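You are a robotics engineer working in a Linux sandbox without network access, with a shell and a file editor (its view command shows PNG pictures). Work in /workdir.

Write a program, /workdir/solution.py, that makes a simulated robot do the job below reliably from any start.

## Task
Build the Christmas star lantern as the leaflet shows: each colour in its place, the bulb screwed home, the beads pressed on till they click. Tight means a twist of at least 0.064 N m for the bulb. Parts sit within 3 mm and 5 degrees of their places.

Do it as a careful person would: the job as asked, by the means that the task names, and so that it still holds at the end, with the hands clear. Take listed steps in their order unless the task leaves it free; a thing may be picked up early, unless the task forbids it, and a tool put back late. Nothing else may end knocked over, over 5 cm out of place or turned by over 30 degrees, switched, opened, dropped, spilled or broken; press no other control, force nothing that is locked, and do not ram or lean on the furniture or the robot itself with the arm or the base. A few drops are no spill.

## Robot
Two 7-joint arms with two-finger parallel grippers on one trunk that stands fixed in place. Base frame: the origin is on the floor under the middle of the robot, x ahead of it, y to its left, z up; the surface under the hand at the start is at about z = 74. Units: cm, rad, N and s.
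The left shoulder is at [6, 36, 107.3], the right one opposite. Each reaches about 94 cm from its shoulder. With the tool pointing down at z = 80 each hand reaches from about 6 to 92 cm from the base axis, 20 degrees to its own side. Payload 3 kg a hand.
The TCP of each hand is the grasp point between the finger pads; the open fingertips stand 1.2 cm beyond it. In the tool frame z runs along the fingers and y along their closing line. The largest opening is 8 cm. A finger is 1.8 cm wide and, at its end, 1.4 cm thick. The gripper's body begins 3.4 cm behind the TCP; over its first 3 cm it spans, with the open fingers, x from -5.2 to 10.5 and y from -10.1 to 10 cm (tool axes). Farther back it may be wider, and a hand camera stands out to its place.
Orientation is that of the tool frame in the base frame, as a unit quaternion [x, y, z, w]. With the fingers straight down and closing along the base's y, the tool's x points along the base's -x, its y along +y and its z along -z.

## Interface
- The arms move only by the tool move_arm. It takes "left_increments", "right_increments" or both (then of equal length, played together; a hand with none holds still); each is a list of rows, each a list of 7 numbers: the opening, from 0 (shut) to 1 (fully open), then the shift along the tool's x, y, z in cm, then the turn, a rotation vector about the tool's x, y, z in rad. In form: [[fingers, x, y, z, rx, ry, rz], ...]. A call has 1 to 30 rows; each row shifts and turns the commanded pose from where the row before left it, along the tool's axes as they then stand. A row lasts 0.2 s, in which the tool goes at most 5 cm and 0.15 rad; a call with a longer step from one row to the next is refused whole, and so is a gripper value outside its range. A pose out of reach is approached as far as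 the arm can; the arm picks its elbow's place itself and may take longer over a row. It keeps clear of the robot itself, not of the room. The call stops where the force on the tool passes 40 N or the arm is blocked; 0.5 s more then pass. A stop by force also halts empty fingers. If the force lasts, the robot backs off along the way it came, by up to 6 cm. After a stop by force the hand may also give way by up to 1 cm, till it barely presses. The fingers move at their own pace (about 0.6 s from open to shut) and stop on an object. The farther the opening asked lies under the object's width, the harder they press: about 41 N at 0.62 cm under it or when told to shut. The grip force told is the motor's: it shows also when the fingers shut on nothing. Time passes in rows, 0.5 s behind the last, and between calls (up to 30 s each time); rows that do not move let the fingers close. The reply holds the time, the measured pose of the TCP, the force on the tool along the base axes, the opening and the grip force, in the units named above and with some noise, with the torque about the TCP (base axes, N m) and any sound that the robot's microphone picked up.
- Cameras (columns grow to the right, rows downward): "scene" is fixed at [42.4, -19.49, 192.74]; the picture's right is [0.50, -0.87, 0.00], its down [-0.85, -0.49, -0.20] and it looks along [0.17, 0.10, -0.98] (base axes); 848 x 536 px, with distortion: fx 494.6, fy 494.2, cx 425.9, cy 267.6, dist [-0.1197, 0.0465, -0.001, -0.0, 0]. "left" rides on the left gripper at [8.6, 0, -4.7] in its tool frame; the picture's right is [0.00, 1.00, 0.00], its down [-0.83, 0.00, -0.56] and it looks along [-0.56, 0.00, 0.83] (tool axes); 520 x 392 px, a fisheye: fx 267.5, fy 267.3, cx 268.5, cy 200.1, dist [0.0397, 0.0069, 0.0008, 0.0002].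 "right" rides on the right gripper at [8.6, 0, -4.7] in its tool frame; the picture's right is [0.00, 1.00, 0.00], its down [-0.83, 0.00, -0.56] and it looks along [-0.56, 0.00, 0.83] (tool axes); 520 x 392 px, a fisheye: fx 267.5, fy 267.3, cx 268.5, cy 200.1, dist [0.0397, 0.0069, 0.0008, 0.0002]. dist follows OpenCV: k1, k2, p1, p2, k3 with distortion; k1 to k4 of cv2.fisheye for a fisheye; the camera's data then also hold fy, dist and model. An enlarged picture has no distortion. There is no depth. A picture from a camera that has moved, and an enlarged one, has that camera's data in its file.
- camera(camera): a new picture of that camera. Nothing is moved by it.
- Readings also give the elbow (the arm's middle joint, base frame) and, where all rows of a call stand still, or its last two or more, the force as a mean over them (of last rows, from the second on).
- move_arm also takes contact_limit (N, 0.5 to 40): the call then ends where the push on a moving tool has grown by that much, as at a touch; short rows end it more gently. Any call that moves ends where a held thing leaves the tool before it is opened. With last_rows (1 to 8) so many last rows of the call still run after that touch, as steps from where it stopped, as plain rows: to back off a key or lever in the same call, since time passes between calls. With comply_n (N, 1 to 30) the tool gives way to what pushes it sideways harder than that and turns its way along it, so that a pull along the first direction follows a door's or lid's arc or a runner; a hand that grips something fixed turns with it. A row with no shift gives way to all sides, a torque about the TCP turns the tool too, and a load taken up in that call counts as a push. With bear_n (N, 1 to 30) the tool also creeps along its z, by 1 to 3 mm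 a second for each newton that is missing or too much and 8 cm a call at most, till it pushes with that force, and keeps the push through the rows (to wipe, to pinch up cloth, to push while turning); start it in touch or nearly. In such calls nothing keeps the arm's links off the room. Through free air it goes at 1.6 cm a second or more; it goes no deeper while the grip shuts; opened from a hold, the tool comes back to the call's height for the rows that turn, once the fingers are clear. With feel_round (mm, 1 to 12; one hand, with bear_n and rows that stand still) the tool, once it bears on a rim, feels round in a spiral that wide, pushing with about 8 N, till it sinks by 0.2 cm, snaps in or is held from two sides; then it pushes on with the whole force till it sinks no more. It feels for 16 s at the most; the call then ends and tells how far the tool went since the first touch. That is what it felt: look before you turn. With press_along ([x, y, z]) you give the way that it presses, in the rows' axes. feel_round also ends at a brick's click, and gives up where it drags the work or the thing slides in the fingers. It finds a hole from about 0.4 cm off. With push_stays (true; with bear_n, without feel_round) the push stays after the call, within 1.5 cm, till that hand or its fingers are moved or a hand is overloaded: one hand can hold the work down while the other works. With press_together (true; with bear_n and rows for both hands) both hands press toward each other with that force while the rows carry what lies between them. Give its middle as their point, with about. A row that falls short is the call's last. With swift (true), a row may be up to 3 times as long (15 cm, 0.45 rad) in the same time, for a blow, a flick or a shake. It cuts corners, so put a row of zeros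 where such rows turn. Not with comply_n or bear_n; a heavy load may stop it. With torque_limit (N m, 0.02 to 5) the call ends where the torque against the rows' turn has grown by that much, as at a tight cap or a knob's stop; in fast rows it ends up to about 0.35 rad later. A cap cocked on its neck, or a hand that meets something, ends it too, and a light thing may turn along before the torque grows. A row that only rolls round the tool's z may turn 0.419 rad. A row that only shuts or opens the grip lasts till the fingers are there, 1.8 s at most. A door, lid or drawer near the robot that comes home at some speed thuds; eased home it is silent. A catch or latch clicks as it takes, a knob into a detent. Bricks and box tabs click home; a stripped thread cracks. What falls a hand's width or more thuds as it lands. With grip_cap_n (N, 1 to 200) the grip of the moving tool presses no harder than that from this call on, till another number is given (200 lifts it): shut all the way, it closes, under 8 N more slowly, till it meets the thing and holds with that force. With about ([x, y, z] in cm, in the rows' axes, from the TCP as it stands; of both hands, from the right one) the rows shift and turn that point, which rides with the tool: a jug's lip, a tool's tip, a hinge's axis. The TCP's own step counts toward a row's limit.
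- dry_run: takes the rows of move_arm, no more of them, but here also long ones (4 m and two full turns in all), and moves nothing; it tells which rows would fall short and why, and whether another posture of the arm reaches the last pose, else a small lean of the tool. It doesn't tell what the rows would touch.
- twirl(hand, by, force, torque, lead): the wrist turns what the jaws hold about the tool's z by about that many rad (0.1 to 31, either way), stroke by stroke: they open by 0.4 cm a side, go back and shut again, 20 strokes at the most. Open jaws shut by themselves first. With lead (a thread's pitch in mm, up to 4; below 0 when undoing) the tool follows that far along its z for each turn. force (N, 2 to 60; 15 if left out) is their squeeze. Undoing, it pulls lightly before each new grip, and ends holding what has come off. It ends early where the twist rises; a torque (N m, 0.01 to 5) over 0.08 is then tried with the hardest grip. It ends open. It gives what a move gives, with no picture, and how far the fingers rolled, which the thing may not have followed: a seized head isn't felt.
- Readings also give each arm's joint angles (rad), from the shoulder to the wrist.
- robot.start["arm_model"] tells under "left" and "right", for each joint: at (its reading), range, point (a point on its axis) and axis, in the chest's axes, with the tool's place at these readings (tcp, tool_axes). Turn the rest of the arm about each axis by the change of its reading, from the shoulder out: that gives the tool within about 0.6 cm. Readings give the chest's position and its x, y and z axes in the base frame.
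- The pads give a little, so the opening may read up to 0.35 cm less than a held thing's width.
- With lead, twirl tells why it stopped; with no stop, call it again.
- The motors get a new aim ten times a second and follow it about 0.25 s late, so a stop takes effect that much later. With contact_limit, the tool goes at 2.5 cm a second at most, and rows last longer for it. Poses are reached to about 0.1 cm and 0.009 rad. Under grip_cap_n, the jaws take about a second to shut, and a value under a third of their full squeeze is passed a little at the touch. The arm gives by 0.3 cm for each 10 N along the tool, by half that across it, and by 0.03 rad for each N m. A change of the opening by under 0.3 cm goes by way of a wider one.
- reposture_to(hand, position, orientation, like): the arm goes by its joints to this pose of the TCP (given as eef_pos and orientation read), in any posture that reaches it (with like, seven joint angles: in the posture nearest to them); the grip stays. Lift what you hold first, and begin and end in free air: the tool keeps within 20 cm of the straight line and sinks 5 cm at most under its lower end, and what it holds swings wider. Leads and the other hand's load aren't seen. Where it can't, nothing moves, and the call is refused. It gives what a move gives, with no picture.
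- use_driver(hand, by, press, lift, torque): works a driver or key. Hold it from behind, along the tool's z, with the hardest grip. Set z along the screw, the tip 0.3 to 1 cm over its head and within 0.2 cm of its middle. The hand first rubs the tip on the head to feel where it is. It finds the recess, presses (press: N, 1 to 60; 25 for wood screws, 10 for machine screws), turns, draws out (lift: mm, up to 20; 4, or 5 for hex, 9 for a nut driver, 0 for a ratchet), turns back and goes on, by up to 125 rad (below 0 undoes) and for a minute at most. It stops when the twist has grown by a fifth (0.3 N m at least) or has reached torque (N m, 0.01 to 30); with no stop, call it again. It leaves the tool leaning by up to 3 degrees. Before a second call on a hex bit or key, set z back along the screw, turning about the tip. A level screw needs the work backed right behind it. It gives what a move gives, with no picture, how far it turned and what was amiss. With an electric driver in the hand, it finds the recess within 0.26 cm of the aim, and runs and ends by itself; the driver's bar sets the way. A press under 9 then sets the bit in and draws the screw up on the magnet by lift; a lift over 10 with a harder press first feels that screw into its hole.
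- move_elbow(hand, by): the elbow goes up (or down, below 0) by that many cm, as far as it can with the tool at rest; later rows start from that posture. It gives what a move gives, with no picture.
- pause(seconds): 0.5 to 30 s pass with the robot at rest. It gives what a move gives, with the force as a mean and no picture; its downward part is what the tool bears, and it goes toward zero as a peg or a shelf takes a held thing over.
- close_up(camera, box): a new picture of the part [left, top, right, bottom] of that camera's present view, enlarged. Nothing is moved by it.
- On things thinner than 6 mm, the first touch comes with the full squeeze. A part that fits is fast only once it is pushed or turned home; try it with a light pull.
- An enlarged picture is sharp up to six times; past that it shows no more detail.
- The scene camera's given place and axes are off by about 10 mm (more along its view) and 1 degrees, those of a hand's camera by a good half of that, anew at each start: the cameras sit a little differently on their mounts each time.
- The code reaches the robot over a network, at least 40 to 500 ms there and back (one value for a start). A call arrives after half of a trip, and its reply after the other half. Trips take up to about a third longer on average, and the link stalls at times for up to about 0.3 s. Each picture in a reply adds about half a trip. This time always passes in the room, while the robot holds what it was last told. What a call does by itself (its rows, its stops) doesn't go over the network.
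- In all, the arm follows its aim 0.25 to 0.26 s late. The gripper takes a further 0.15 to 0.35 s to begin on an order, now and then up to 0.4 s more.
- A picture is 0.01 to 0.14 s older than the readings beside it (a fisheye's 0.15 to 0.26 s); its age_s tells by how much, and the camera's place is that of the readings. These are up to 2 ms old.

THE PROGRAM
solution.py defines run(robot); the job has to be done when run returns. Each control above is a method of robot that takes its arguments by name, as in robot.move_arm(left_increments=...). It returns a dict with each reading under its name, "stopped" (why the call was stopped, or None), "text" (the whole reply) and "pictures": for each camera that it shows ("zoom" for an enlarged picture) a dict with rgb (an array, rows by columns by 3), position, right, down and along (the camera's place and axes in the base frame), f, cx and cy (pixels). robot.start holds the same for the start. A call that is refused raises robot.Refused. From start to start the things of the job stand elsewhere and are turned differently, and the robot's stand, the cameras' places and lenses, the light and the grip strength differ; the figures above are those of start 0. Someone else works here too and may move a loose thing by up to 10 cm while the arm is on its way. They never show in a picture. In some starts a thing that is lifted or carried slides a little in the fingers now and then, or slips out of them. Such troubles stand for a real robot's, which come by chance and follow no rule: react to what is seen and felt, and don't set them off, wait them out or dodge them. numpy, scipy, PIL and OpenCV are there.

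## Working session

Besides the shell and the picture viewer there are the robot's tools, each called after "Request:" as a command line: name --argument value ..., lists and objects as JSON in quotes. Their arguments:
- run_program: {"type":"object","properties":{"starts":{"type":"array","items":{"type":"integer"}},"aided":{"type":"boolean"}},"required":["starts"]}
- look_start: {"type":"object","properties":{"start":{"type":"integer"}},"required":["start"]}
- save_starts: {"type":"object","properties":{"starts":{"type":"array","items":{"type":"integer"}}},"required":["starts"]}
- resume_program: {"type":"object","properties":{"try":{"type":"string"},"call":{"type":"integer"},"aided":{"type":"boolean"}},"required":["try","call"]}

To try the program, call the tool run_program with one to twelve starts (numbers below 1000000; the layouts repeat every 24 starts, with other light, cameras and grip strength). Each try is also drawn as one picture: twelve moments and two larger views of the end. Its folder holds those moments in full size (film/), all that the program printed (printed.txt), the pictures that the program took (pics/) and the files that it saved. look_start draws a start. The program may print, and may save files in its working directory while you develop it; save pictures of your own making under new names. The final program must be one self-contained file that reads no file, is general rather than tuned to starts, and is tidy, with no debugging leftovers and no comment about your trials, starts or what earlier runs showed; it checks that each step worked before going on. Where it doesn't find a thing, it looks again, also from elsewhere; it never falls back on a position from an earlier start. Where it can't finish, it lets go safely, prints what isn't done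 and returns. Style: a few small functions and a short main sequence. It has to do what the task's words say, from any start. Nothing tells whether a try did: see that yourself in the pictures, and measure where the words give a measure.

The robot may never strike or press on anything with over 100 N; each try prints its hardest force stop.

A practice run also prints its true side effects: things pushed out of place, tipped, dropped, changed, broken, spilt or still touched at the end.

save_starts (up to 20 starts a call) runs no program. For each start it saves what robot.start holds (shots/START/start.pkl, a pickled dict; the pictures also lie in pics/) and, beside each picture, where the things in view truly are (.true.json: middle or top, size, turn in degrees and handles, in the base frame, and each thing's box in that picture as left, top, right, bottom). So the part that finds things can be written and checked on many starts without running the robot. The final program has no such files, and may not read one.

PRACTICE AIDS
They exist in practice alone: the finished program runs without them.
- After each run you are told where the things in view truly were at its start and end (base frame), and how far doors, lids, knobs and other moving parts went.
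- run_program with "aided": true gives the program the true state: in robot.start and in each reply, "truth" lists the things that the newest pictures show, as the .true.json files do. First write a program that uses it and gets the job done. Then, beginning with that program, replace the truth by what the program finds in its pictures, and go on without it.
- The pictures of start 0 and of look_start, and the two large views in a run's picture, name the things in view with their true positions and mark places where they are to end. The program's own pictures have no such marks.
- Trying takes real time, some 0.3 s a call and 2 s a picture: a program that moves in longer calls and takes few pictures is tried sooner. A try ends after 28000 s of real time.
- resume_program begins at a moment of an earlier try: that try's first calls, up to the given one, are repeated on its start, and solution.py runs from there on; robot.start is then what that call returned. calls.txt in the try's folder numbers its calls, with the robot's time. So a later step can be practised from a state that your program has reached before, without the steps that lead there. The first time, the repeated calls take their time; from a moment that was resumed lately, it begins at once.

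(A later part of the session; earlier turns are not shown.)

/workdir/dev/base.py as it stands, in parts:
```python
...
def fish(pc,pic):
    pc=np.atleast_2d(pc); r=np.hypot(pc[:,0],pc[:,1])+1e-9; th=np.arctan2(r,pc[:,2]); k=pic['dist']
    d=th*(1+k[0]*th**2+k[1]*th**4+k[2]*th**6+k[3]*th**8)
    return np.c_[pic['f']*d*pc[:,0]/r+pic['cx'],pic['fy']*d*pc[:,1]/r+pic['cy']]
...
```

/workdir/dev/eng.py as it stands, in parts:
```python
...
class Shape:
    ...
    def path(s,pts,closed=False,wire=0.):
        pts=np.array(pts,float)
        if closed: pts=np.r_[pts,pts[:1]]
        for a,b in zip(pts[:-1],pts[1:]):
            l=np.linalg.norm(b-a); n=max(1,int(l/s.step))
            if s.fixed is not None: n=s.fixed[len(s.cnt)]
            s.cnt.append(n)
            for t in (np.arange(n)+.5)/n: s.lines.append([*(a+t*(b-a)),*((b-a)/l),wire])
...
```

Request:
run_program --starts '[0,1,12,15,17,22]' --aided true

```text
start 0: the program ran to its end; ended at 83 s after 58 calls; force stops 0; side effects: none; picture: runs/006_start0/film.png
truly, at the start (base frame, cm): lantern frame middle [70.5, -15.0, 76.1], turned -2.0 degrees; star point middle [54.6, -33.6, 75.4], turned -96.0 degrees; fan pane middle [90.7, 23.7, 75.4], turned -110.0 degrees; star point middle [54.6, -41.5, 75.4], turned -90.0 degrees; fan pane middle [62.2, 6.5, 75.4], turned -90.0 degrees; star point middle [54.2, -70.3, 75.4], turned -155.0 degrees; fan pane middle [69.2, 8.0, 75.4], turned -85.0 degrees; star point middle [49.6, -53.8, 75.4], turned 86.0 degrees; fan pane middle [80.8, 8.8, 75.4], turned -98.0 degrees; star point middle [54.3, 9.0, 75.4], turned -86.0 degrees; fan pane middle [70.3, 24.4, 75.4], turned -92.0 degrees; shell dome middle [74.0, -46.8, 77.7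], turned -85.0 degrees; reflector middle [60.0, 32.2, 74.7], turned 61.0 degrees; hoop middle [73.5, -49.9, 74.4], turned -100.0 degrees; bulb middle [51.2, 16.2, 76.0], turned 45.0 degrees; bead middle [63.7, 15.3, 74.8], turned 96.0 degrees
truly, at the end (base frame, cm): lantern frame middle [70.5, -15.0, 76.1], turned -2.0 degrees; star point middle [54.6, -33.6, 75.4], turned -96.0 degrees; fan pane middle [90.7, 23.7, 75.4], turned -110.0 degrees; star point middle [54.6, -41.5, 75.4], turned -90.0 degrees; fan pane middle [62.2, 6.5, 75.4], turned -90.0 degrees; star point middle [54.2, -70.3, 75.4], turned -155.0 degrees; fan pane middle [69.2, 8.0, 75.4], turned -85.0 degrees; star point middle [49.6, -53.8, 75.4], turned 86.0 degrees; fan pane middle [80.8, 8.8, 75.4], turned -98.0 degrees; star point middle [54.3, 9.0, 75.4], turned -86.0 degrees; fan pane middle [70.3, 24.4, 75.4], turned -92.0 degrees; shell dome middle [74.0, -46.8, 77.7], turned -85.0 degrees; reflector middle [60.0, 32.2, 74.7], turned 61.0 degrees; hoop middle [73.5, -49.9, 74.4], turned -100.0 degrees; bulb middle [51.2, 16.2, 76.0], turned 45.0 degrees; bead middle [63.7, 15.3, 74.8], turned 96.0 degrees
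.14  94.91] err [-0.1   0.18 -0.09] [-0.0034 -0.0108  0.0045] stopped None t 30.0 real 2.8 [] F [0.1, -0.1, -0.4]
zoom real 2.0 1.56 times; it has an f, cx and cy of its own
go right [ 75.52 -20.98  97.02] err [ 0.04 -0.12 -0.  ] [0.0026 0.0011 0.0006] stopped None t 36.3 real 2.5 [] F [0.3, 0.4, 0.5]
zoom real 2.3 1.89 times; it has an f, cx and cy of its own
go right [ 62. -20.  90.] err [ 0.08  0.11 -0.05] [ 0.0018  0.001  -0.0056] stopped None t 42.7 real 2.7 [] F [0.3, 0.1, -0.1]
go right [ 66. -20.  85.] err [-0.2  -0.07  0.08] [-0.004 -0.004  0.   ] stopped None t 45.2 real 1.5 [] F [-0.6, -0.3, -0.1]
step 0 [65.8, -20.07, 85.09] [-0.002, 1.0, -0.002, 0.002] 46.3
step 0 [65.8, -20.07, 85.09] [-0.002, 1.0, -0.002, 0.002] 47.4
step 0 [65.8, -20.07, 85.09] [-0.002, 1.0, -0.002, 0.002] 48.6
step 0.02 [65.8, -20.07, 85.09] [-0.002, 1.0, -0.002, 0.002] 49.6
step 0.02 [65.8, -20.07, 85.09] [-0.002, 1.0, -0.002, 0.002] 50.8
step 0.02 [65.8, -20.07, 85.09] [-0.002, 1.0, -0.002, 0.002] 51.8
step 0.02 [65.8, -20.07, 85.09] [-0.002, 1.0, -0.002, 0.002] 53.0
step -0.02 [65.8, -20.07, 85.09] [-0.002, 1.0, -0.002, 0.002] 54.1
step -0.02 [65.9, -20.01, 85.08] [-0.002, 1.0, -0.002, 0.002] 55.2
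step -0.02 [65.89, -20.01, 85.08] [-0.002, 1.0, -0.002, 0.002] 56.3
step -0.02 [65.95, -20.12, 84.96] [-0.002, 1.0, -0.002, 0.002] 57.4
step 0.05 [65.86, -19.99, 84.98] [-0.002, 1.0, -0.002, 0.002] 58.4
step 0.05 [65.74, -19.95, 85.0] [-0.002, 1.0, -0.002, 0.002] 59.5
step -0.05 [65.86, -20.01, 85.01] [-0.002, 1.0, -0.002, 0.002] 60.8
step -0.05 [65.85, -20.02, 85.01] [-0.002, 1.0, -0.002, 0.002] 61.9
step 0.1 [65.85, -20.02, 85.01] [-0.002, 1.0, -0.002, 0.002] 63.0
step 0.1 [65.72, -19.84, 84.99] [-0.002, 1.0, -0.002, 0.002] 64.0
step -0.1 [65.83, -19.95, 85.01] [-0.002, 1.0, -0.002, 0.002] 65.1
step -0.1 [65.93, -20.04, 85.06] [-0.002, 1.0, -0.002, 0.002] 66.2
step 0.3 [65.65, -19.8, 85.05] [-0.002, 1.0, -0.002, 0.002] 67.3
step 0 [65.65, -19.78, 85.07] [-0.002, 1.0, -0.002, 0.002] 68.5
step -0.3 [65.94, -20.05, 85.08] [-0.002, 1.0, -0.002, 0.002] 69.6
step 0 [65.94, -20.05, 85.08] [-0.002, 1.0, -0.002, 0.002] 70.6
step 1 [64.94, -19.08, 85.06] [-0.002, 1.0, -0.002, 0.002] 71.9
step 0 [64.94, -19.1, 85.05] [-0.002, 1.0, -0.002, 0.002] 73.0
step -1 [65.9, -20.02, 85.11] [-0.002, 1.0, -0.002, 0.002] 74.1
step 0 [65.9, -20.05, 85.09] [-0.002, 1.0, -0.002, 0.002] 75.2
pause [65.9, -20.05, 85.09]
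pause [65.9, -20.05, 85.09]
pause [65.9, -20.05, 85.09]
pause [65.9, -20.05, 85.09]

start 1: the program ran to its end; ended at 33 s after 25 calls; force stops 0; side effects: none; picture: runs/006_start1/film.png
truly, at the start (base frame, cm): lantern frame middle [65.6, -21.5, 76.1], turned -88.0 degrees; star point middle [43.7, -37.0, 75.4], turned 24.0 degrees; fan pane middle [69.3, 16.5, 75.4], turned -81.0 degrees; star point middle [48.7, -46.3, 75.4], turned -90.0 degrees; fan pane middle [57.9, 0.7, 75.4], turned -96.0 degrees; star point middle [47.9, -59.0, 75.4], turned -98.0 degrees; fan pane middle [65.7, 3.0, 75.4], turned -87.0 degrees; star point middle [65.3, -71.2, 75.4], turned 140.0 degrees; fan pane middle [75.7, 2.4, 75.4], turned -49.0 degrees; star point middle [48.7, -1.7, 75.4], turned 47.0 degrees; fan pane middle [58.5, 26.4, 75.4], turned -76.0 degrees; shell dome middle [66.9, -49.7, 77.7], turned -67.0 degrees; reflector middle [59.3, 14.7, 74.7], turned -149.0 degrees; hoop middle [67.6, -50.7, 74.4], turned -89.0 degrees; bulb middle [45.1, 12.3, 76.0], turned -161.0 degrees; bead middle [86.5, 6.9, 74.8], turned -72.0 degrees
truly, at the end (base frame, cm): lantern frame middle [65.6, -21.5, 76.1], turned -88.0 degrees; star point middle [43.7, -37.0, 75.4], turned 24.0 degrees; fan pane middle [69.3, 16.5, 75.4], turned -81.0 degrees; star point middle [48.7, -46.3, 75.4], turned -90.0 degrees; fan pane middle [57.9, 0.7, 75.4], turned -96.0 degrees; star point middle [47.9, -59.0, 75.4], turned -98.0 degrees; fan pane middle [65.7, 3.0, 75.4], turned -87.0 degrees; star point middle [65.3, -71.2, 75.4], turned 140.0 degrees; fan pane middle [75.7, 2.4, 75.4], turned -49.0 degrees; star point middle [48.7, -1.7, 75.4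], turned 47.0 degrees; fan pane middle [58.5, 26.4, 75.4], turned -76.0 degrees; shell dome middle [66.9, -49.7, 77.7], turned -67.0 degrees; reflector middle [59.3, 14.7, 74.7], turned -149.0 degrees; hoop middle [67.6, -50.7, 74.4], turned -89.0 degrees; bulb middle [45.1, 12.3, 76.0], turned -161.0 degrees; bead middle [86.5, 6.9, 74.8], turned -72.0 degrees
go right [ 58. -62. 108.] err [-0.08  0.02  0.05] [-0.0017 -0.0009  0.0023] stopped None t 2.9 real 2.7 [] F [-0.1, -0.1, 0.0]
cam real 2.4 taken
go left [ 58.   0. 108.] err [ 0.29 -0.22  0.26] [0.    0.001 0.   ] stopped None t 6.0 real 2.4 [] F [-0.1, -0.8, -0.5]
cam real 3.6 taken
go left [ 57.34  -9.12 102.14] err [-0.19  0.34 -0.31] [-0.0007  0.004   0.005 ] stopped None t 9.5 real 2.7 [] F [0.2, 0.4, 0.3]
zoom real 2.9 2.23 times; it has an f, cx and cy of its own
go left [ 58.  27. 108.] err [ 0.26 -0.13  0.38] [-0.0046 -0.0069 -0.0034] stopped None t 14.9 real 1.6 [] F [0.6, 0.6, -0.5]
cam real 4.1 taken
go right [ 58. -30. 108.] err [-0.07  0.04  0.41] [-0.0023  0.001  -0.0017] stopped None t 17.4 real 1.6 [] F [0.2, -0.5, -0.3]
cam real 4.6 taken
zoom real 2.2 3.17 times; it has an f, cx and cy of its own
go right [ 52.23 -21.5   95.47] err [ 0.18 -0.04 -0.15] [0.006  0.0018 0.0004] stopped None t 19.7 real 1.5 [] F [-0.4, -0.1, 0.3]
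zoom real 2.4 1.87 times; it has an f, cx and cy of its own
go right [ 64.04 -21.64  94.91] err [0.31 0.08 0.03] [ 0.0008 -0.0036  0.0002] stopped None t 25.1 real 1.8 [] F [0.8, -0.3, 0.6]
zoom real 2.2 1.56 times; it has an f, cx and cy of its own
go right [ 70.62 -27.48  97.02] err [ 0.01 -0.06 -0.16] [0.001  0.0082 0.0051] stopped None t 30.4 real 1.7 [] F [-0.2, 0.2, -0.6]
zoom real 2.2 1.88 times; it has an f, cx and cy of its own

start 12: the program ran to its end; ended at 28 s after 25 calls; force stops 0; side effects: none; picture: runs/006_start12/film.png
truly, at the start (base frame, cm): lantern frame middle [69.1, -30.2, 76.1], turned -92.0 degrees; star point middle [51.4, -48.4, 75.4], turned -107.0 degrees; fan pane middle [83.4, 10.9, 75.4], turned 85.0 degrees; star point middle [51.6, -56.8, 75.4], turned -84.0 degrees; fan pane middle [60.6, -5.9, 75.4], turned 124.0 degrees; star point middle [52.0, -64.2, 75.4], turned -91.0 degrees; fan pane middle [71.6, -7.5, 75.4], turned -92.0 degrees; star point middle [52.7, -72.8, 75.4], turned 133.0 degrees; fan pane middle [82.6, -7.8, 75.4], turned -161.0 degrees; star point middle [51.4, 19.9, 75.4], turned 50.0 degrees; fan pane middle [71.5, 9.0, 75.4], turned -78.0 degrees; shell dome middle [75.7, -64.5, 77.7], turned -99.0 degrees; reflector middle [62.8, 9.6, 74.7], turned -68.0 degrees; hoop middle [74.2, -61.9, 74.4], turned -73.0 degrees; bulb middle [61.5, 21.2, 76.0], turned 28.0 degrees; bead middle [48.9, 1.1, 74.8], turned 110.0 degrees
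truly, at the end (base frame, cm): lantern frame middle [69.1, -30.2, 76.1], turned -92.0 degrees; star point middle [51.4, -48.4, 75.4], turned -107.0 degrees; fan pane middle [83.4, 10.9, 75.4], turned 85.0 degrees; star point middle [51.6, -56.8, 75.4], turned -84.0 degrees; fan pane middle [60.6, -5.9, 75.4], turned 124.0 degrees; star point middle [52.0, -64.2, 75.4], turned -91.0 degrees; fan pane middle [71.6, -7.5, 75.4], turned -92.0 degrees; star point middle [52.7, -72.8, 75.4], turned 133.0 degrees; fan pane middle [82.6, -7.8, 75.4], turned -161.0 degrees; star point middle [51.4, 19.9, 75.4], turned 50.0 degrees; fan pane middle [71.5, 9.0, 75.4], turned -78.0 degrees; shell dome middle [75.7, -64.5, 77.7], turned -99.0 degrees; reflector middle [62.8, 9.6, 74.7], turned -68.0 degrees; hoop middle [74.2, -61.9, 74.4], turned -73.0 degrees; bulb middle [61.5, 21.2, 76.0], turned 28.0 degrees; bead middle [48.9, 1.1, 74.8], turned 110.0 degrees
go right [ 58. -62. 108.] err [ 0.09 -0.22 -0.14] [ 0.0006 -0.0009  0.004 ] stopped None t 2.6 real 2.5 [] F [0.1, 0.1, 0.2]
cam real 3.8 taken
go left [ 58.   0. 108.] err [-0.31  0.18 -0.02] [-0.0003 -0.0009 -0.002 ] stopped None t 4.1 real 1.4 [] F [0.1, 0.0, 0.2]
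cam real 2.5 taken
go left [ 61.16 -17.65 102.14] err [ 0.5  -0.26 -0.09] [ 0.0025  0.0039 -0.0017] stopped None t 6.8 real 2.5 [] F [-0.4, -0.4, 0.2]
zoom real 2.8 2.21 times; it has an f, cx and cy of its own
go left [ 58.  27. 108.] err [-0.11 -0.07  0.37] [-0.0059 -0.0009  0.0009] stopped None t 11.9 real 2.8 [] F [-0.1, 0.6, 0.5]
cam real 3.6 taken
go right [ 58. -30. 108.] err [0.01 0.   0.2 ] [-0.004   0.001   0.0006] stopped None t 14.4 real 2.1 [] F [0.3, -0.9, -0.7]
cam real 2.8 taken
zoom real 2.5 3.33 times; it has an f, cx and cy of its own
go right [ 55.73 -30.2   95.47] err [ 0.    0.13 -0.07] [ 0.0024 -0.0002 -0.0058] stopped None t 16.1 real 1.4 [] F [0.0, 0.2, -0.5]
zoom real 2.6 1.88 times; it has an f, cx and cy of its own
go right [ 67.54 -30.34  94.91] err [ 0.02  0.17 -0.06] [-0.0012  0.0006  0.0053] stopped None t 21.0 real 2.4 [] F [0.7, -0.2, 0.1]
zoom real 2.8 1.57 times; it has an f, cx and cy of its own
go right [ 74.12 -36.18  97.02] err [-0.01  0.05  0.05] [ 0.0026  0.0011 -0.0012] stopped None t 25.8 real 2.5 [] F [-1.1, 0.2, 0.7]
zoom real 2.5 1.89 times; it has an f, cx and cy of its own

start 15: the program ran to its end; ended at 28 s after 25 calls; force stops 0; side effects: none; picture: runs/006_start15/film.png
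truly, at the start (base frame, cm): lantern frame middle [64.0, -15.0, 76.1], turned -90.0 degrees; star point middle [45.0, -32.9, 75.4], turned 16.0 degrees; fan pane middle [74.2, 22.0, 75.4], turned -93.0 degrees; star point middle [48.7, -40.7, 75.4], turned -93.0 degrees; fan pane middle [55.7, 4.9, 75.4], turned -83.0 degrees; star point middle [48.7, -49.3, 75.4], turned -91.0 degrees; fan pane middle [63.9, 10.2, 75.4], turned -85.0 degrees; star point middle [47.2, -57.7, 75.4], turned -140.0 degrees; fan pane middle [76.8, 7.5, 75.4], turned -129.0 degrees; star point middle [46.1, 16.4, 75.4], turned -61.0 degrees; fan pane middle [60.7, 25.8, 75.4], turned -178.0 degrees; shell dome middle [66.2, -50.3, 77.7], turned -48.0 degrees; reflector middle [90.1, 15.7, 74.7], turned 92.0 degrees; hoop middle [67.6, -48.7, 74.4], turned -85.0 degrees; bulb middle [64.2, 36.1, 76.0], turned 35.0 degrees; bead middle [80.8, 20.5, 74.8], turned 101.0 degrees
truly, at the end (base frame, cm): lantern frame middle [64.0, -15.0, 76.1], turned -90.0 degrees; star point middle [45.0, -32.9, 75.4], turned 16.0 degrees; fan pane middle [74.2, 22.0, 75.4], turned -93.0 degrees; star point middle [48.7, -40.7, 75.4], turned -93.0 degrees; fan pane middle [55.7, 4.9, 75.4], turned -83.0 degrees; star point middle [48.7, -49.3, 75.4], turned -91.0 degrees; fan pane middle [63.9, 10.2, 75.4], turned -85.0 degrees; star point middle [47.2, -57.7, 75.4], turned -140.0 degrees; fan pane middle [76.8, 7.5, 75.4], turned -129.0 degrees; star point middle [46.1, 16.4, 75.4], turned -61.0 degrees; fan pane middle [60.7, 25.8, 75.4], turned -178.0 degrees; shell dome middle [66.2, -50.3, 77.7], turned -48.0 degrees; reflector middle [90.1, 15.7, 74.7], turned 92.0 degrees; hoop middle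 [67.6, -48.7, 74.4], turned -85.0 degrees; bulb middle [64.2, 36.1, 76.0], turned 35.0 degrees; bead middle [80.8, 20.5, 74.8], turned 101.0 degrees
go right [ 58. -62. 108.] err [-0.14  0.03  0.11] [ 0.0043 -0.0049  0.0014] stopped None t 2.8 real 2.4 [] F [-0.8, 0.1, 1.2]
cam real 2.6 taken
go left [ 58.   0. 108.] err [-0.02 -0.28 -0.21] [ 0.0023 -0.0009  0.0017] stopped None t 5.1 real 1.8 [] F [0.3, 0.3, 0.0]
cam real 3.6 taken
go left [ 54.98  -3.07 102.14] err [-0.01  0.18  0.28] [ 0.0028  0.0005 -0.0022] stopped None t 7.5 real 2.1 [] F [0.3, 0.2, -0.5]
zoom real 1.9 2.25 times; it has an f, cx and cy of its own
go left [ 58.  27. 108.] err [ 0.07  0.24 -0.21] [-0.0102 -0.0009 -0.0005] stopped None t 12.2 real 2.1 [] F [-1.2, -0.3, 0.0]
cam real 3.0 taken
go right [ 58. -30. 108.] err [ 0.11  0.   -0.06] [-0.0026 -0.0009 -0.0037] stopped None t 14.4 real 1.8 [] F [0.6, -0.5, -0.8]
cam real 1.8 taken
zoom real 1.6 3.05 times; it has an f, cx and cy of its own
go right [ 50.63 -15.    95.47] err [-0.11 -0.04  0.09] [-0.0043  0.0058  0.0037] stopped None t 16.4 real 1.4 [] F [1.0, -0.6, -0.1]
zoom real 1.6 1.90 times; it has an f, cx and cy of its own
go right [ 62.44 -15.14  94.91] err [-0.01 -0.1  -0.21] [0.0037 0.0032 0.0006] stopped None t 21.2 real 2.3 [] F [-0.6, -0.1, -0.9]
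zoom real 2.5 1.56 times; it has an f, cx and cy of its own
go right [ 69.02 -20.98  97.02] err [0.03 0.01 0.15] [-0.0003 -0.0063  0.0032] stopped None t 26.0 real 1.4 [] F [-1.3, 0.1, 0.2]
zoom real 1.8 1.91 times; it has an f, cx and cy of its own

start 17: the program ran to its end; ended at 29 s after 25 calls; force stops 0; side effects: none; picture: runs/006_start17/film.png
truly, at the start (base frame, cm): lantern frame middle [66.1, -26.3, 76.1], turned -89.0 degrees; star point middle [45.9, -37.7, 75.4], turned 92.0 degrees; fan pane middle [80.6, 17.7, 75.4], turned 44.0 degrees; star point middle [50.3, -47.8, 75.4], turned -76.0 degrees; fan pane middle [62.8, 0.5, 75.4], turned -112.0 degrees; star point middle [50.5, -60.0, 75.4], turned -70.0 degrees; fan pane middle [87.1, -0.1, 75.4], turned 151.0 degrees; star point middle [50.7, -68.9, 75.4], turned 112.0 degrees; fan pane middle [72.9, -4.7, 75.4], turned -77.0 degrees; star point middle [51.0, -3.9, 75.4], turned -63.0 degrees; fan pane middle [56.9, 26.4, 75.4], turned 121.0 degrees; shell dome middle [67.8, -55.3, 77.7], turned -67.0 degrees; reflector middle [69.3, 14.8, 74.7], turned -61.0 degrees; hoop middle [70.7, -55.9, 74.4], turned -79.0 degrees; bulb middle [46.6, -11.3, 76.0], turned 119.0 degrees; bead middle [44.6, 7.3, 74.8], turned 71.0 degrees
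truly, at the end (base frame, cm): lantern frame middle [66.1, -26.3, 76.1], turned -89.0 degrees; star point middle [45.9, -37.7, 75.4], turned 92.0 degrees; fan pane middle [80.6, 17.7, 75.4], turned 44.0 degrees; star point middle [50.3, -47.8, 75.4], turned -76.0 degrees; fan pane middle [62.8, 0.5, 75.4], turned -112.0 degrees; star point middle [50.5, -60.0, 75.4], turned -70.0 degrees; fan pane middle [87.1, -0.1, 75.4], turned 151.0 degrees; star point middle [50.7, -68.9, 75.4], turned 112.0 degrees; fan pane middle [72.9, -4.7, 75.4], turned -77.0 degrees; star point middle [51.0, -3.9, 75.4], turned -63.0 degrees; fan pane middle [56.9, 26.4, 75.4], turned 121.0 degrees; shell dome middle [67.8, -55.3, 77.7], turned -67.0 degrees; reflector middle [69.3, 14.8, 74.7], turned -61.0 degrees; hoop middle [70.7, -55.9, 74.4], turned -79.0 degrees; bulb middle [46.6, -11.3, 76.0], turned 119.0 degrees; bead middle [44.6, 7.3, 74.8], turned 71.0 degrees
go right [ 58. -62. 108.] err [0.02 0.02 0.14] [ 0.002   0.001  -0.0003] stopped None t 3.0 real 2.7 [] F [0.0, 0.0, -0.3]
cam real 3.0 taken
go left [ 58.   0. 108.] err [0.17 0.13 0.07] [ 0.     -0.0009  0.    ] stopped None t 4.6 real 1.4 [] F [1.1, 0.3, -0.8]
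cam real 2.5 taken
go left [ 58.46 -13.6  102.14] err [-0.04 -0.14 -0.07] [ 0.0035  0.0005 -0.0054] stopped None t 7.1 real 2.2 [] F [-0.9, -0.1, 0.1]
zoom real 2.3 2.22 times; it has an f, cx and cy of its own
go left [ 58.  27. 108.] err [-0.51 -0.11 -0.27] [-0.0076 -0.0009  0.0032] stopped None t 12.0 real 2.6 [] F [0.1, -0.2, 1.0]
cam real 2.2 taken
go right [ 58. -30. 108.] err [-0.01 -0.21 -0.14] [ 0.002   0.001  -0.0003] stopped None t 15.0 real 2.6 [] F [-0.3, -0.3, -0.4]
cam real 2.7 taken
zoom real 2.4 3.15 times; it has an f, cx and cy of its own
go right [ 52.73 -26.3   95.47] err [-0.06  0.37 -0.38] [-0.002   0.0038 -0.0001] stopped None t 17.3 real 2.0 [] F [-1.2, 0.5, 0.3]
zoom real 2.1 1.87 times; it has an f, cx and cy of its own
go right [ 64.54 -26.44  94.91] err [ 0.06 -0.18  0.44] [-0.0008 -0.0047  0.0005] stopped None t 22.3 real 2.6 [] F [-0.1, -0.7, -0.3]
zoom real 2.2 1.60 times; it has an f, cx and cy of its own
go right [ 71.12 -32.28  97.02] err [-0.04  0.07 -0.05] [-0.0022 -0.0056  0.0051] stopped None t 27.0 real 2.7 [] F [0.6, 0.5, -0.1]
zoom real 1.8 1.89 times; it has an f, cx and cy of its own

start 22: the program ran to its end; ended at 31 s after 25 calls; force stops 0; side effects: none; picture: runs/006_start22/film.png
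truly, at the start (base frame, cm): lantern frame middle [74.6, -13.6, 76.1], turned -90.0 degrees; star point middle [57.4, -34.5, 75.4], turned -91.0 degrees; fan pane middle [94.4, 28.4, 75.4], turned -62.0 degrees; star point middle [55.7, -42.2, 75.4], turned 175.0 degrees; fan pane middle [67.2, 6.5, 75.4], turned -90.0 degrees; star point middle [62.0, -68.7, 75.4], turned -153.0 degrees; fan pane middle [75.4, 7.2, 75.4], turned -89.0 degrees; star point middle [56.9, -57.8, 75.4], turned -15.0 degrees; fan pane middle [85.3, 12.8, 75.4], turned 58.0 degrees; star point middle [55.5, -0.4, 75.4], turned 148.0 degrees; fan pane middle [72.9, 33.3, 75.4], turned 169.0 degrees; shell dome middle [79.2, -44.7, 77.7], turned -91.0 degrees; reflector middle [67.1, 21.7, 74.7], turned 31.0 degrees; hoop middle [77.5, -45.5, 74.4], turned -76.0 degrees; bulb middle [55.4, 11.4, 76.0], turned -102.0 degrees; bead middle [60.8, 10.4, 74.8], turned -71.0 degrees
truly, at the end (base frame, cm): lantern frame middle [74.6, -13.6, 76.1], turned -90.0 degrees; star point middle [57.4, -34.5, 75.4], turned -91.0 degrees; fan pane middle [94.4, 28.4, 75.4], turned -62.0 degrees; star point middle [55.7, -42.2, 75.4], turned 175.0 degrees; fan pane middle [67.2, 6.5, 75.4], turned -90.0 degrees; star point middle [62.0, -68.7, 75.4], turned -153.0 degrees; fan pane middle [75.4, 7.2, 75.4], turned -89.0 degrees; star point middle [56.9, -57.8, 75.4], turned -15.0 degrees; fan pane middle [85.3, 12.8, 75.4], turned 58.0 degrees; star point middle [55.5, -0.4, 75.4], turned 148.0 degrees; fan pane middle [72.9, 33.3, 75.4], turned 169.0 degrees; shell dome middle [79.2, -44.7, 77.7], turned -91.0 degrees; reflector middle [67.1, 21.7, 74.7], turned 31.0 degrees; hoop middle [77.5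, -45.5, 74.4], turned -76.0 degrees; bulb middle [55.4, 11.4, 76.0], turned -102.0 degrees; bead middle [60.8, 10.4, 74.8], turned -71.0 degrees
go right [ 58. -62. 108.] err [-0.06  0.01 -0.02] [ 0.0023 -0.0009  0.0017] stopped None t 3.1 real 2.8 [] F [-0.3, -0.1, -0.1]
cam real 3.1 taken
go left [ 58.   0. 108.] err [0.07 0.14 0.08] [0.0043 0.0033 0.0014] stopped None t 5.7 real 2.1 [] F [-0.9, -0.1, -0.2]
cam real 4.0 taken
go left [ 62.41  -4.4  102.14] err [ 0.   -0.13 -0.03] [ 0.0024  0.0022 -0.0025] stopped None t 8.0 real 1.9 [] F [0.0, 0.2, -0.6]
zoom real 2.7 2.24 times; it has an f, cx and cy of its own
go left [ 58.  27. 108.] err [ 0.07 -0.04 -0.19] [-0.0096  0.001   0.0035] stopped None t 13.1 real 2.6 [] F [0.0, -0.4, -0.6]
cam real 4.0 taken
go right [ 58. -30. 108.] err [0.12 0.05 0.07] [ 0.0017  0.0033 -0.0023] stopped None t 15.7 real 2.2 [] F [0.2, 0.7, 0.5]
cam real 2.6 taken
zoom real 2.5 3.85 times; it has an f, cx and cy of its own
go right [ 61.23 -13.6   95.47] err [-0.02 -0.06  0.04] [-0.0021  0.0058  0.0018] stopped None t 18.1 real 1.9 [] F [0.3, 0.5, 0.6]
zoom real 2.8 1.90 times; it has an f, cx and cy of its own
go right [ 73.04 -13.74  94.91] err [-0.06 -0.07  0.09] [ 0.0008 -0.0036  0.0002] stopped None t 23.2 real 2.5 [] F [-0.1, -0.4, 0.7]
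zoom real 2.2 1.58 times; it has an f, cx and cy of its own
go right [ 79.62 -19.58  97.02] err [ 0.08  0.07 -0.14] [-0.0023  0.0052  0.0095] stopped None t 28.5 real 2.1 [] F [-1.2, -0.6, 0.7]
zoom real 2.4 1.87 times; it has an f, cx and cy of its own
```

```bash
cd /workdir; ls runs; grep -hE '^(step|pause)' runs/*_start0/printed.txt; grep ^go runs/*start12/printed.txt
```

```text
003_start6
004_start6
005_start6
006_start0
006_start1
006_start12
006_start15
006_start17
006_start22
step 0 [65.8, -20.07, 85.09] [-0.002, 1.0, -0.002, 0.002] 46.3
step 0 [65.8, -20.07, 85.09] [-0.002, 1.0, -0.002, 0.002] 47.4
step 0 [65.8, -20.07, 85.09] [-0.002, 1.0, -0.002, 0.002] 48.6
step 0.02 [65.8, -20.07, 85.09] [-0.002, 1.0, -0.002, 0.002] 49.6
step 0.02 [65.8, -20.07, 85.09] [-0.002, 1.0, -0.002, 0.002] 50.8
step 0.02 [65.8, -20.07, 85.09] [-0.002, 1.0, -0.002, 0.002] 51.8
step 0.02 [65.8, -20.07, 85.09] [-0.002, 1.0, -0.002, 0.002] 53.0
step -0.02 [65.8, -20.07, 85.09] [-0.002, 1.0, -0.002, 0.002] 54.1
step -0.02 [65.9, -20.01, 85.08] [-0.002, 1.0, -0.002, 0.002] 55.2
step -0.02 [65.89, -20.01, 85.08] [-0.002, 1.0, -0.002, 0.002] 56.3
step -0.02 [65.95, -20.12, 84.96] [-0.002, 1.0, -0.002, 0.002] 57.4
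step 0.05 [65.86, -19.99, 84.98] [-0.002, 1.0, -0.002, 0.002] 58.4
step 0.05 [65.74, -19.95, 85.0] [-0.002, 1.0, -0.002, 0.002] 59.5
step -0.05 [65.86, -20.01, 85.01] [-0.002, 1.0, -0.002, 0.002] 60.8
step -0.05 [65.85, -20.02, 85.01] [-0.002, 1.0, -0.002, 0.002] 61.9
step 0.1 [65.85, -20.02, 85.01] [-0.002, 1.0, -0.002, 0.002] 63.0
step 0.1 [65.72, -19.84, 84.99] [-0.002, 1.0, -0.002, 0.002] 64.0
step -0.1 [65.83, -19.95, 85.01] [-0.002, 1.0, -0.002, 0.002] 65.1
step -0.1 [65.93, -20.04, 85.06] [-0.002, 1.0, -0.002, 0.002] 66.2
step 0.3 [65.65, -19.8, 85.05] [-0.002, 1.0, -0.002, 0.002] 67.3
step 0 [65.65, -19.78, 85.07] [-0.002, 1.0, -0.002, 0.002] 68.5
step -0.3 [65.94, -20.05, 85.08] [-0.002, 1.0, -0.002, 0.002] 69.6
step 0 [65.94, -20.05, 85.08] [-0.002, 1.0, -0.002, 0.002] 70.6
step 1 [64.94, -19.08, 85.06] [-0.002, 1.0, -0.002, 0.002] 71.9
step 0 [64.94, -19.1, 85.05] [-0.002, 1.0, -0.002, 0.002] 73.0
step -1 [65.9, -20.02, 85.11] [-0.002, 1.0, -0.002, 0.002] 74.1
step 0 [65.9, -20.05, 85.09] [-0.002, 1.0, -0.002, 0.002] 75.2
pause [65.9, -20.05, 85.09]
pause [65.9, -20.05, 85.09]
pause [65.9, -20.05, 85.09]
pause [65.9, -20.05, 85.09]
go right [ 58. -62. 108.] err [ 0.09 -0.22 -0.14] [ 0.0006 -0.0009  0.004 ] stopped None t 2.6 real 2.5 [] F [0.1, 0.1, 0.2]
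go left [ 58.   0. 108.] err [-0.31  0.18 -0.02] [-0.0003 -0.0009 -0.002 ] stopped None t 4.1 real 1.4 [] F [0.1, 0.0, 0.2]
go left [ 61.16 -17.65 102.14] err [ 0.5  -0.26 -0.09] [ 0.0025  0.0039 -0.0017] stopped None t 6.8 real 2.5 [] F [-0.4, -0.4, 0.2]
go left [ 58.  27. 108.] err [-0.11 -0.07  0.37] [-0.0059 -0.0009  0.0009] stopped None t 11.9 real 2.8 [] F [-0.1, 0.6, 0.5]
go right [ 58. -30. 108.] err [0.01 0.   0.2 ] [-0.004   0.001   0.0006] stopped None t 14.4 real 2.1 [] F [0.3, -0.9, -0.7]
go right [ 55.73 -30.2   95.47] err [ 0.    0.13 -0.07] [ 0.0024 -0.0002 -0.0058] stopped None t 16.1 real 1.4 [] F [0.0, 0.2, -0.5]
go right [ 67.54 -30.34  94.91] err [ 0.02  0.17 -0.06] [-0.0012  0.0006  0.0053] stopped None t 21.0 real 2.4 [] F [0.7, -0.2, 0.1]
go right [ 74.12 -36.18  97.02] err [-0.01  0.05  0.05] [ 0.0026  0.0011 -0.0012] stopped None t 25.8 real 2.5 [] F [-1.1, 0.2, 0.7]
```

```bash
cd /workdir; cat > /tmp/t.py <<'E'
import sys; sys.path.insert(0,'dev')
import pickle,numpy as np,cv2
from base import fish
rows=[]
def ortho(p,z=75):
    xs=np.arange(105,32,-.2); ys=np.arange(50,-95,-.2); X,Y=np.meshgrid(xs,ys,indexing='ij')
    Q=(np.c_[X.ravel(),Y.ravel(),np.full(X.size,z)]-p['position'])@np.array([p['right'],p['down'],p['along']]).T
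    u=fish(Q,p).reshape(*X.shape,2).astype(np.float32); return cv2.remap(p['rgb'],u,None,cv2.INTER_CUBIC)
for s in (22,12):
    L=pickle.load(open(f'runs/006_start{s}/log.pkl','rb')); S=[ortho(v['pic']) for v in L if v['tag']=='survey']
    rows+= [np.hstack([S[2],S[1]]),np.hstack([S[3],S[0]])]
cv2.imwrite('/tmp/m.png',np.vstack(rows)[...,::-1])
ims=[]
for s in (0,1,12,15,17,22):
    L=pickle.load(open(f'runs/006_start{s}/log.pkl','rb')); ims+=[cv2.resize(v['pic']['rgb'][::-1,::-1],(340,340),interpolation=cv2.INTER_AREA) for v in L if v['tag']=='leaflet']
cv2.imwrite('/tmp/m2.png',np.hstack(ims)[...,::-1])
E
python3 /tmp/t.py
```

```text
(no output)
```

View /tmp/m.png

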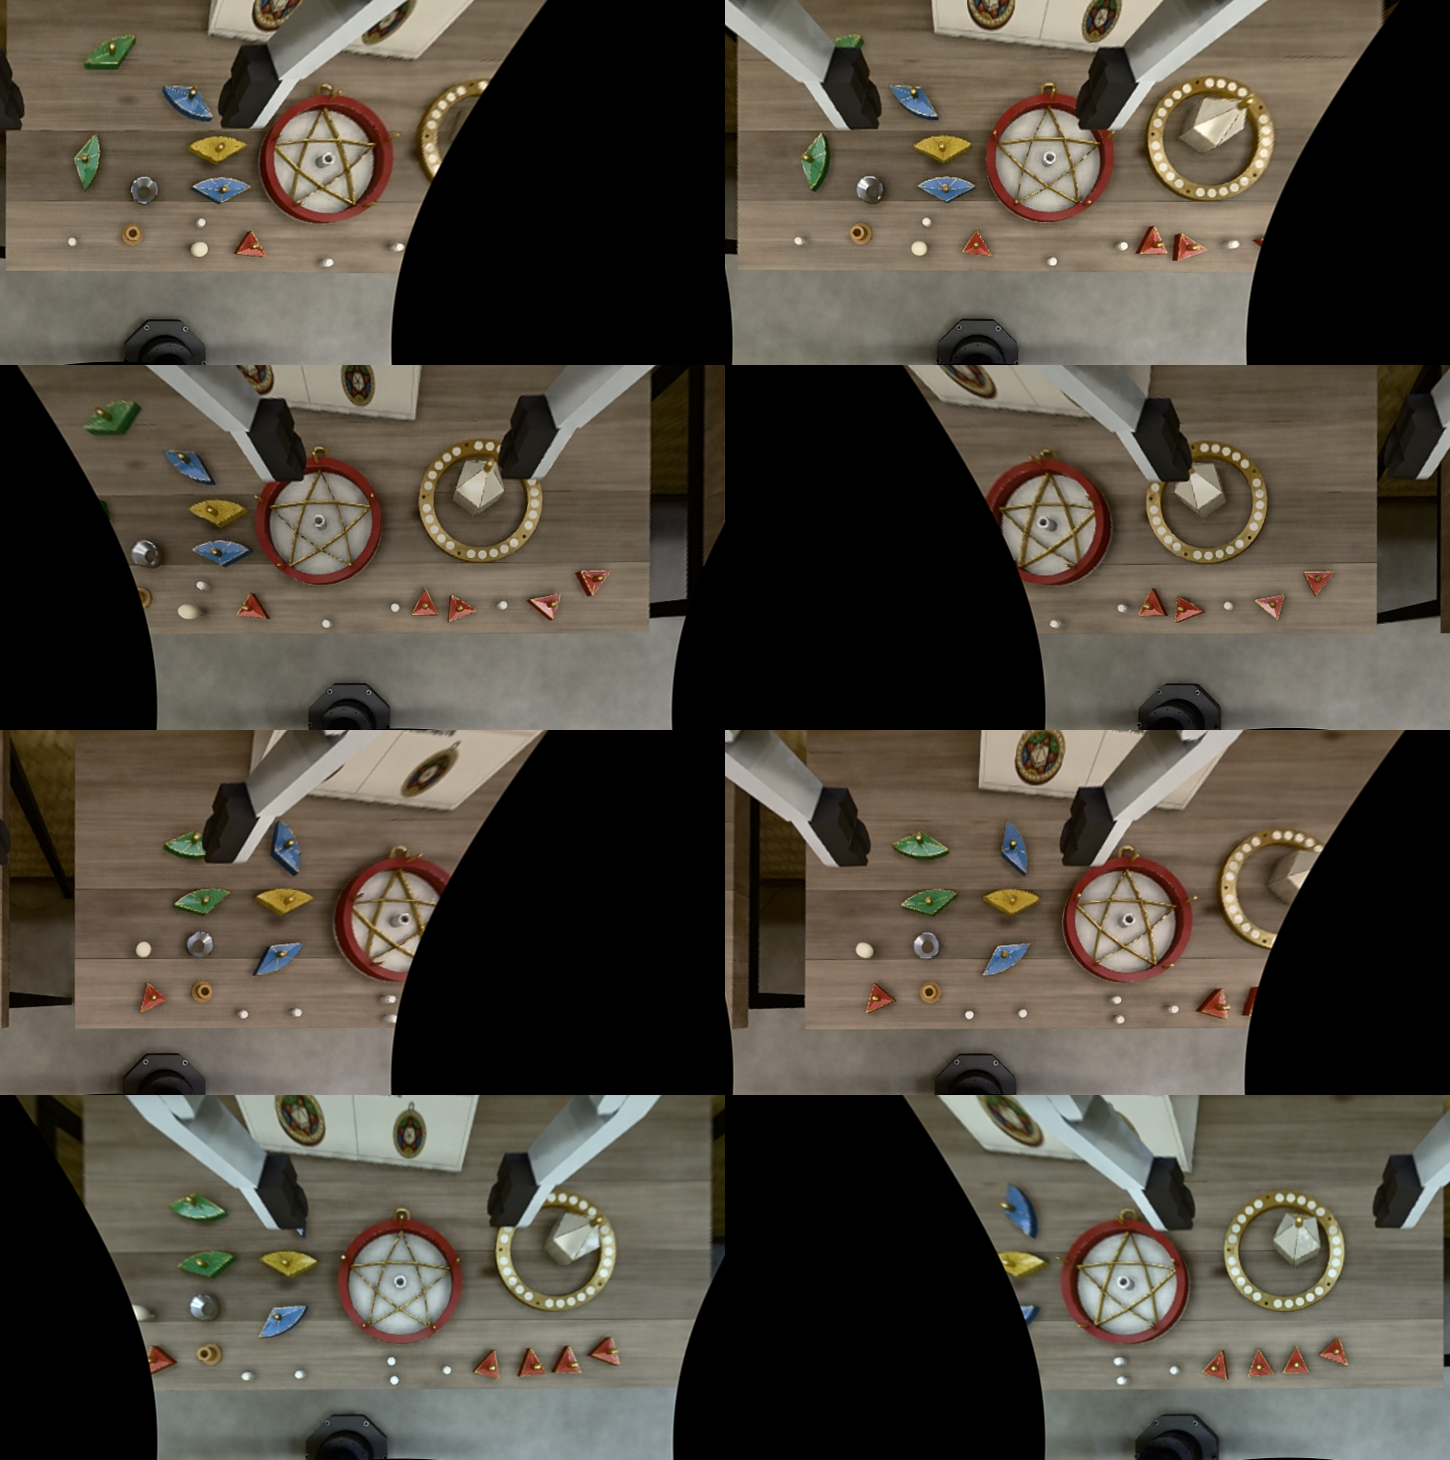

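View /tmp/m2.png

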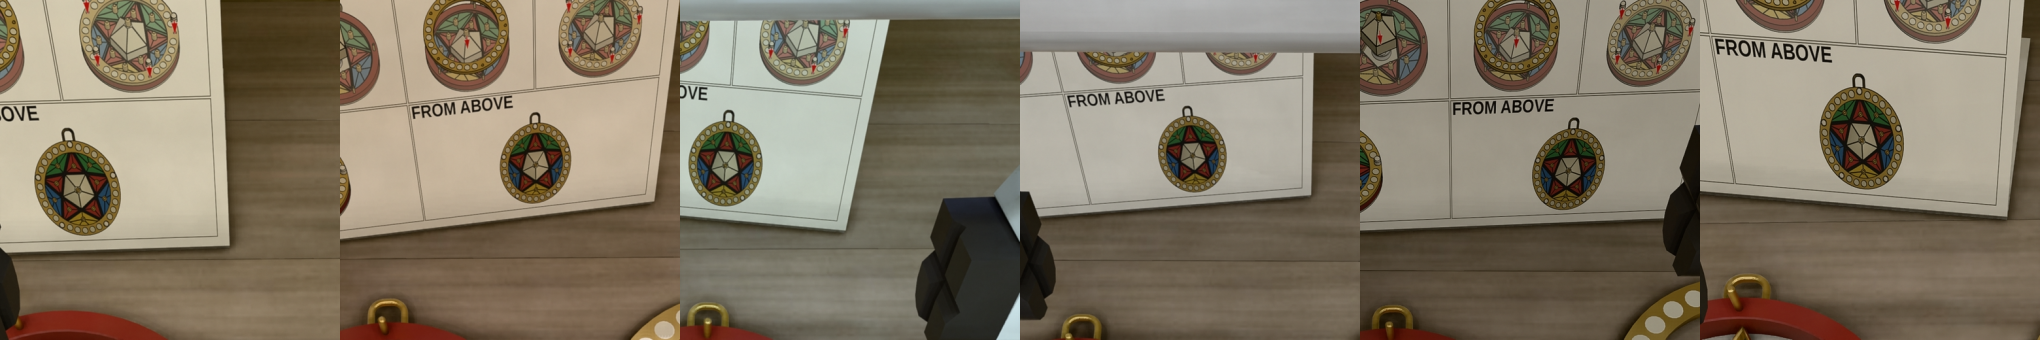

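```bash
cd /workdir; cat > /tmp/t.py <<'E'
import sys; sys.path.insert(0,'dev')
import pickle,numpy as np,cv2,json
from base import fish
np.set_printoptions(precision=2,suppress=True,linewidth=150)
import collections
st=collections.defaultdict(list); crops=[]; offs=[]
for s in range(24):
    d=pickle.load(open(f'shots/{s}/start.pkl','rb'))
    for h in ('left','right'):
        p=d['pictures'][h]; offs.append([*(p['position']-d[h+'_eef_pos']),p['along'][0]]); im=np.log(p['rgb'].astype(np.float32)+8); F=np.dstack([im.mean(2),im[...,0]-im[...,1],im[...,2]-im[...,1]])
        def at(P):
            u=fish((np.atleast_2d(P)-p['position'])@np.array([p['right'],p['down'],p['along']]).T,p); ok=(u>5).all(1)&(u<[515,270]).all(1); u=u[ok].astype(int); return F[u[:,1],u[:,0]],u
        X,Y=np.meshgrid(np.arange(50,85,.5),np.arange(-60,30,.5)); f,_=at(np.c_[X.ravel(),Y.ravel(),np.full(X.size,74)]); ref=np.median(f,0); st['ref'].append(ref)
        for t in json.load(open(f'shots/{s}/pics/000_{h}.true.json'))['things']:
            c=np.array(t['centre']); a=np.arange(16)*np.pi/8; r={'fan pane':1.4,'star point':1.2,'bead':.3,'bulb':.8,'reflector':2.0,'hoop':11.95,'shell dome':2.5}.get(t['name'])
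            if r is None: continue
            f,u=at(c+np.c_[r*np.cos(a),r*np.sin(a),np.full(16,.4 if t['name'] in('reflector','hoop','bead') else 0)])
            if len(f)==16:
                m=np.median(f,0)-ref; n=t['name']
                if n=='fan pane': n+=' blue' if m[2]-m[1]>.6 and m[2]>.25 else ' green' if m[1]<-.25 else ' yellow'
                st[n].append(m)
                if n=='reflector': c=u.mean(0).astype(int); crops.append(cv2.resize(cv2.getRectSubPix(p['rgb'],(70,70),tuple(map(float,c))),(140,140)))
for k,v in st.items(): print(k,len(v),*np.percentile(v,[0,10,50,90,100],axis=0).T)
print(np.mean(offs,0),np.std(offs,0))
crops=crops[:26]; crops+= [crops[0]*0]*(26-len(crops)); cv2.imwrite('/tmp/m.png',np.vstack([np.hstack(crops[:13]),np.hstack(crops[13:])])[...,::-1])
E
python3 /tmp/t.py
```

```text
ref 48 [4.41 4.51 4.64 4.8  4.99] [0.02 0.11 0.14 0.17 0.2 ] [-0.29 -0.24 -0.21 -0.17 -0.12]
fan pane blue 75 [-0.32 -0.15 -0.    0.19  0.5 ] [-0.72 -0.53 -0.4  -0.32 -0.26] [0.28 0.36 0.43 0.49 0.55]
fan pane yellow 49 [-0.5  -0.03  0.11  0.27  0.39] [-0.24  0.01  0.04  0.05  0.06] [-0.92 -0.81 -0.66 -0.34  0.23]
star point 105 [-0.71 -0.46 -0.16  0.11  0.34] [-0.    0.18  0.39  0.64  0.76] [-0.49 -0.32 -0.14 -0.    0.11]
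fan pane green 66 [-0.57 -0.31 -0.19  0.09  0.32] [-0.82 -0.67 -0.49 -0.31 -0.25] [-0.47 -0.41 -0.32 -0.11  0.34]
reflector 28 [-0.37 -0.16  0.03  0.35  0.48] [-0.15 -0.12 -0.1  -0.01  0.02] [-0.07  0.01  0.13  0.17  0.23]
bead 37 [-0.46 -0.02  0.41  0.8   0.91] [-0.14 -0.1  -0.07  0.    0.02] [-0.1   0.01  0.1   0.14  0.15]
shell dome 22 [0.42 0.45 0.56 0.62 0.64] [-0.13 -0.09 -0.08 -0.07 -0.06] [0.04 0.05 0.07 0.09 0.12]
bulb 36 [-0.56  0.06  0.57  0.72  0.75] [-0.13 -0.08 -0.07 -0.02  0.01] [-0.1  -0.01  0.02  0.05  0.07]
hoop 16 [-0.16 -0.05  0.1   0.25  0.41] [-0.05 -0.02  0.01  0.03  0.05] [-0.4  -0.32 -0.16  0.01  0.02]
[-8.58  0.    4.78  0.56] [0.04 0.04 0.02 0.  ]
```

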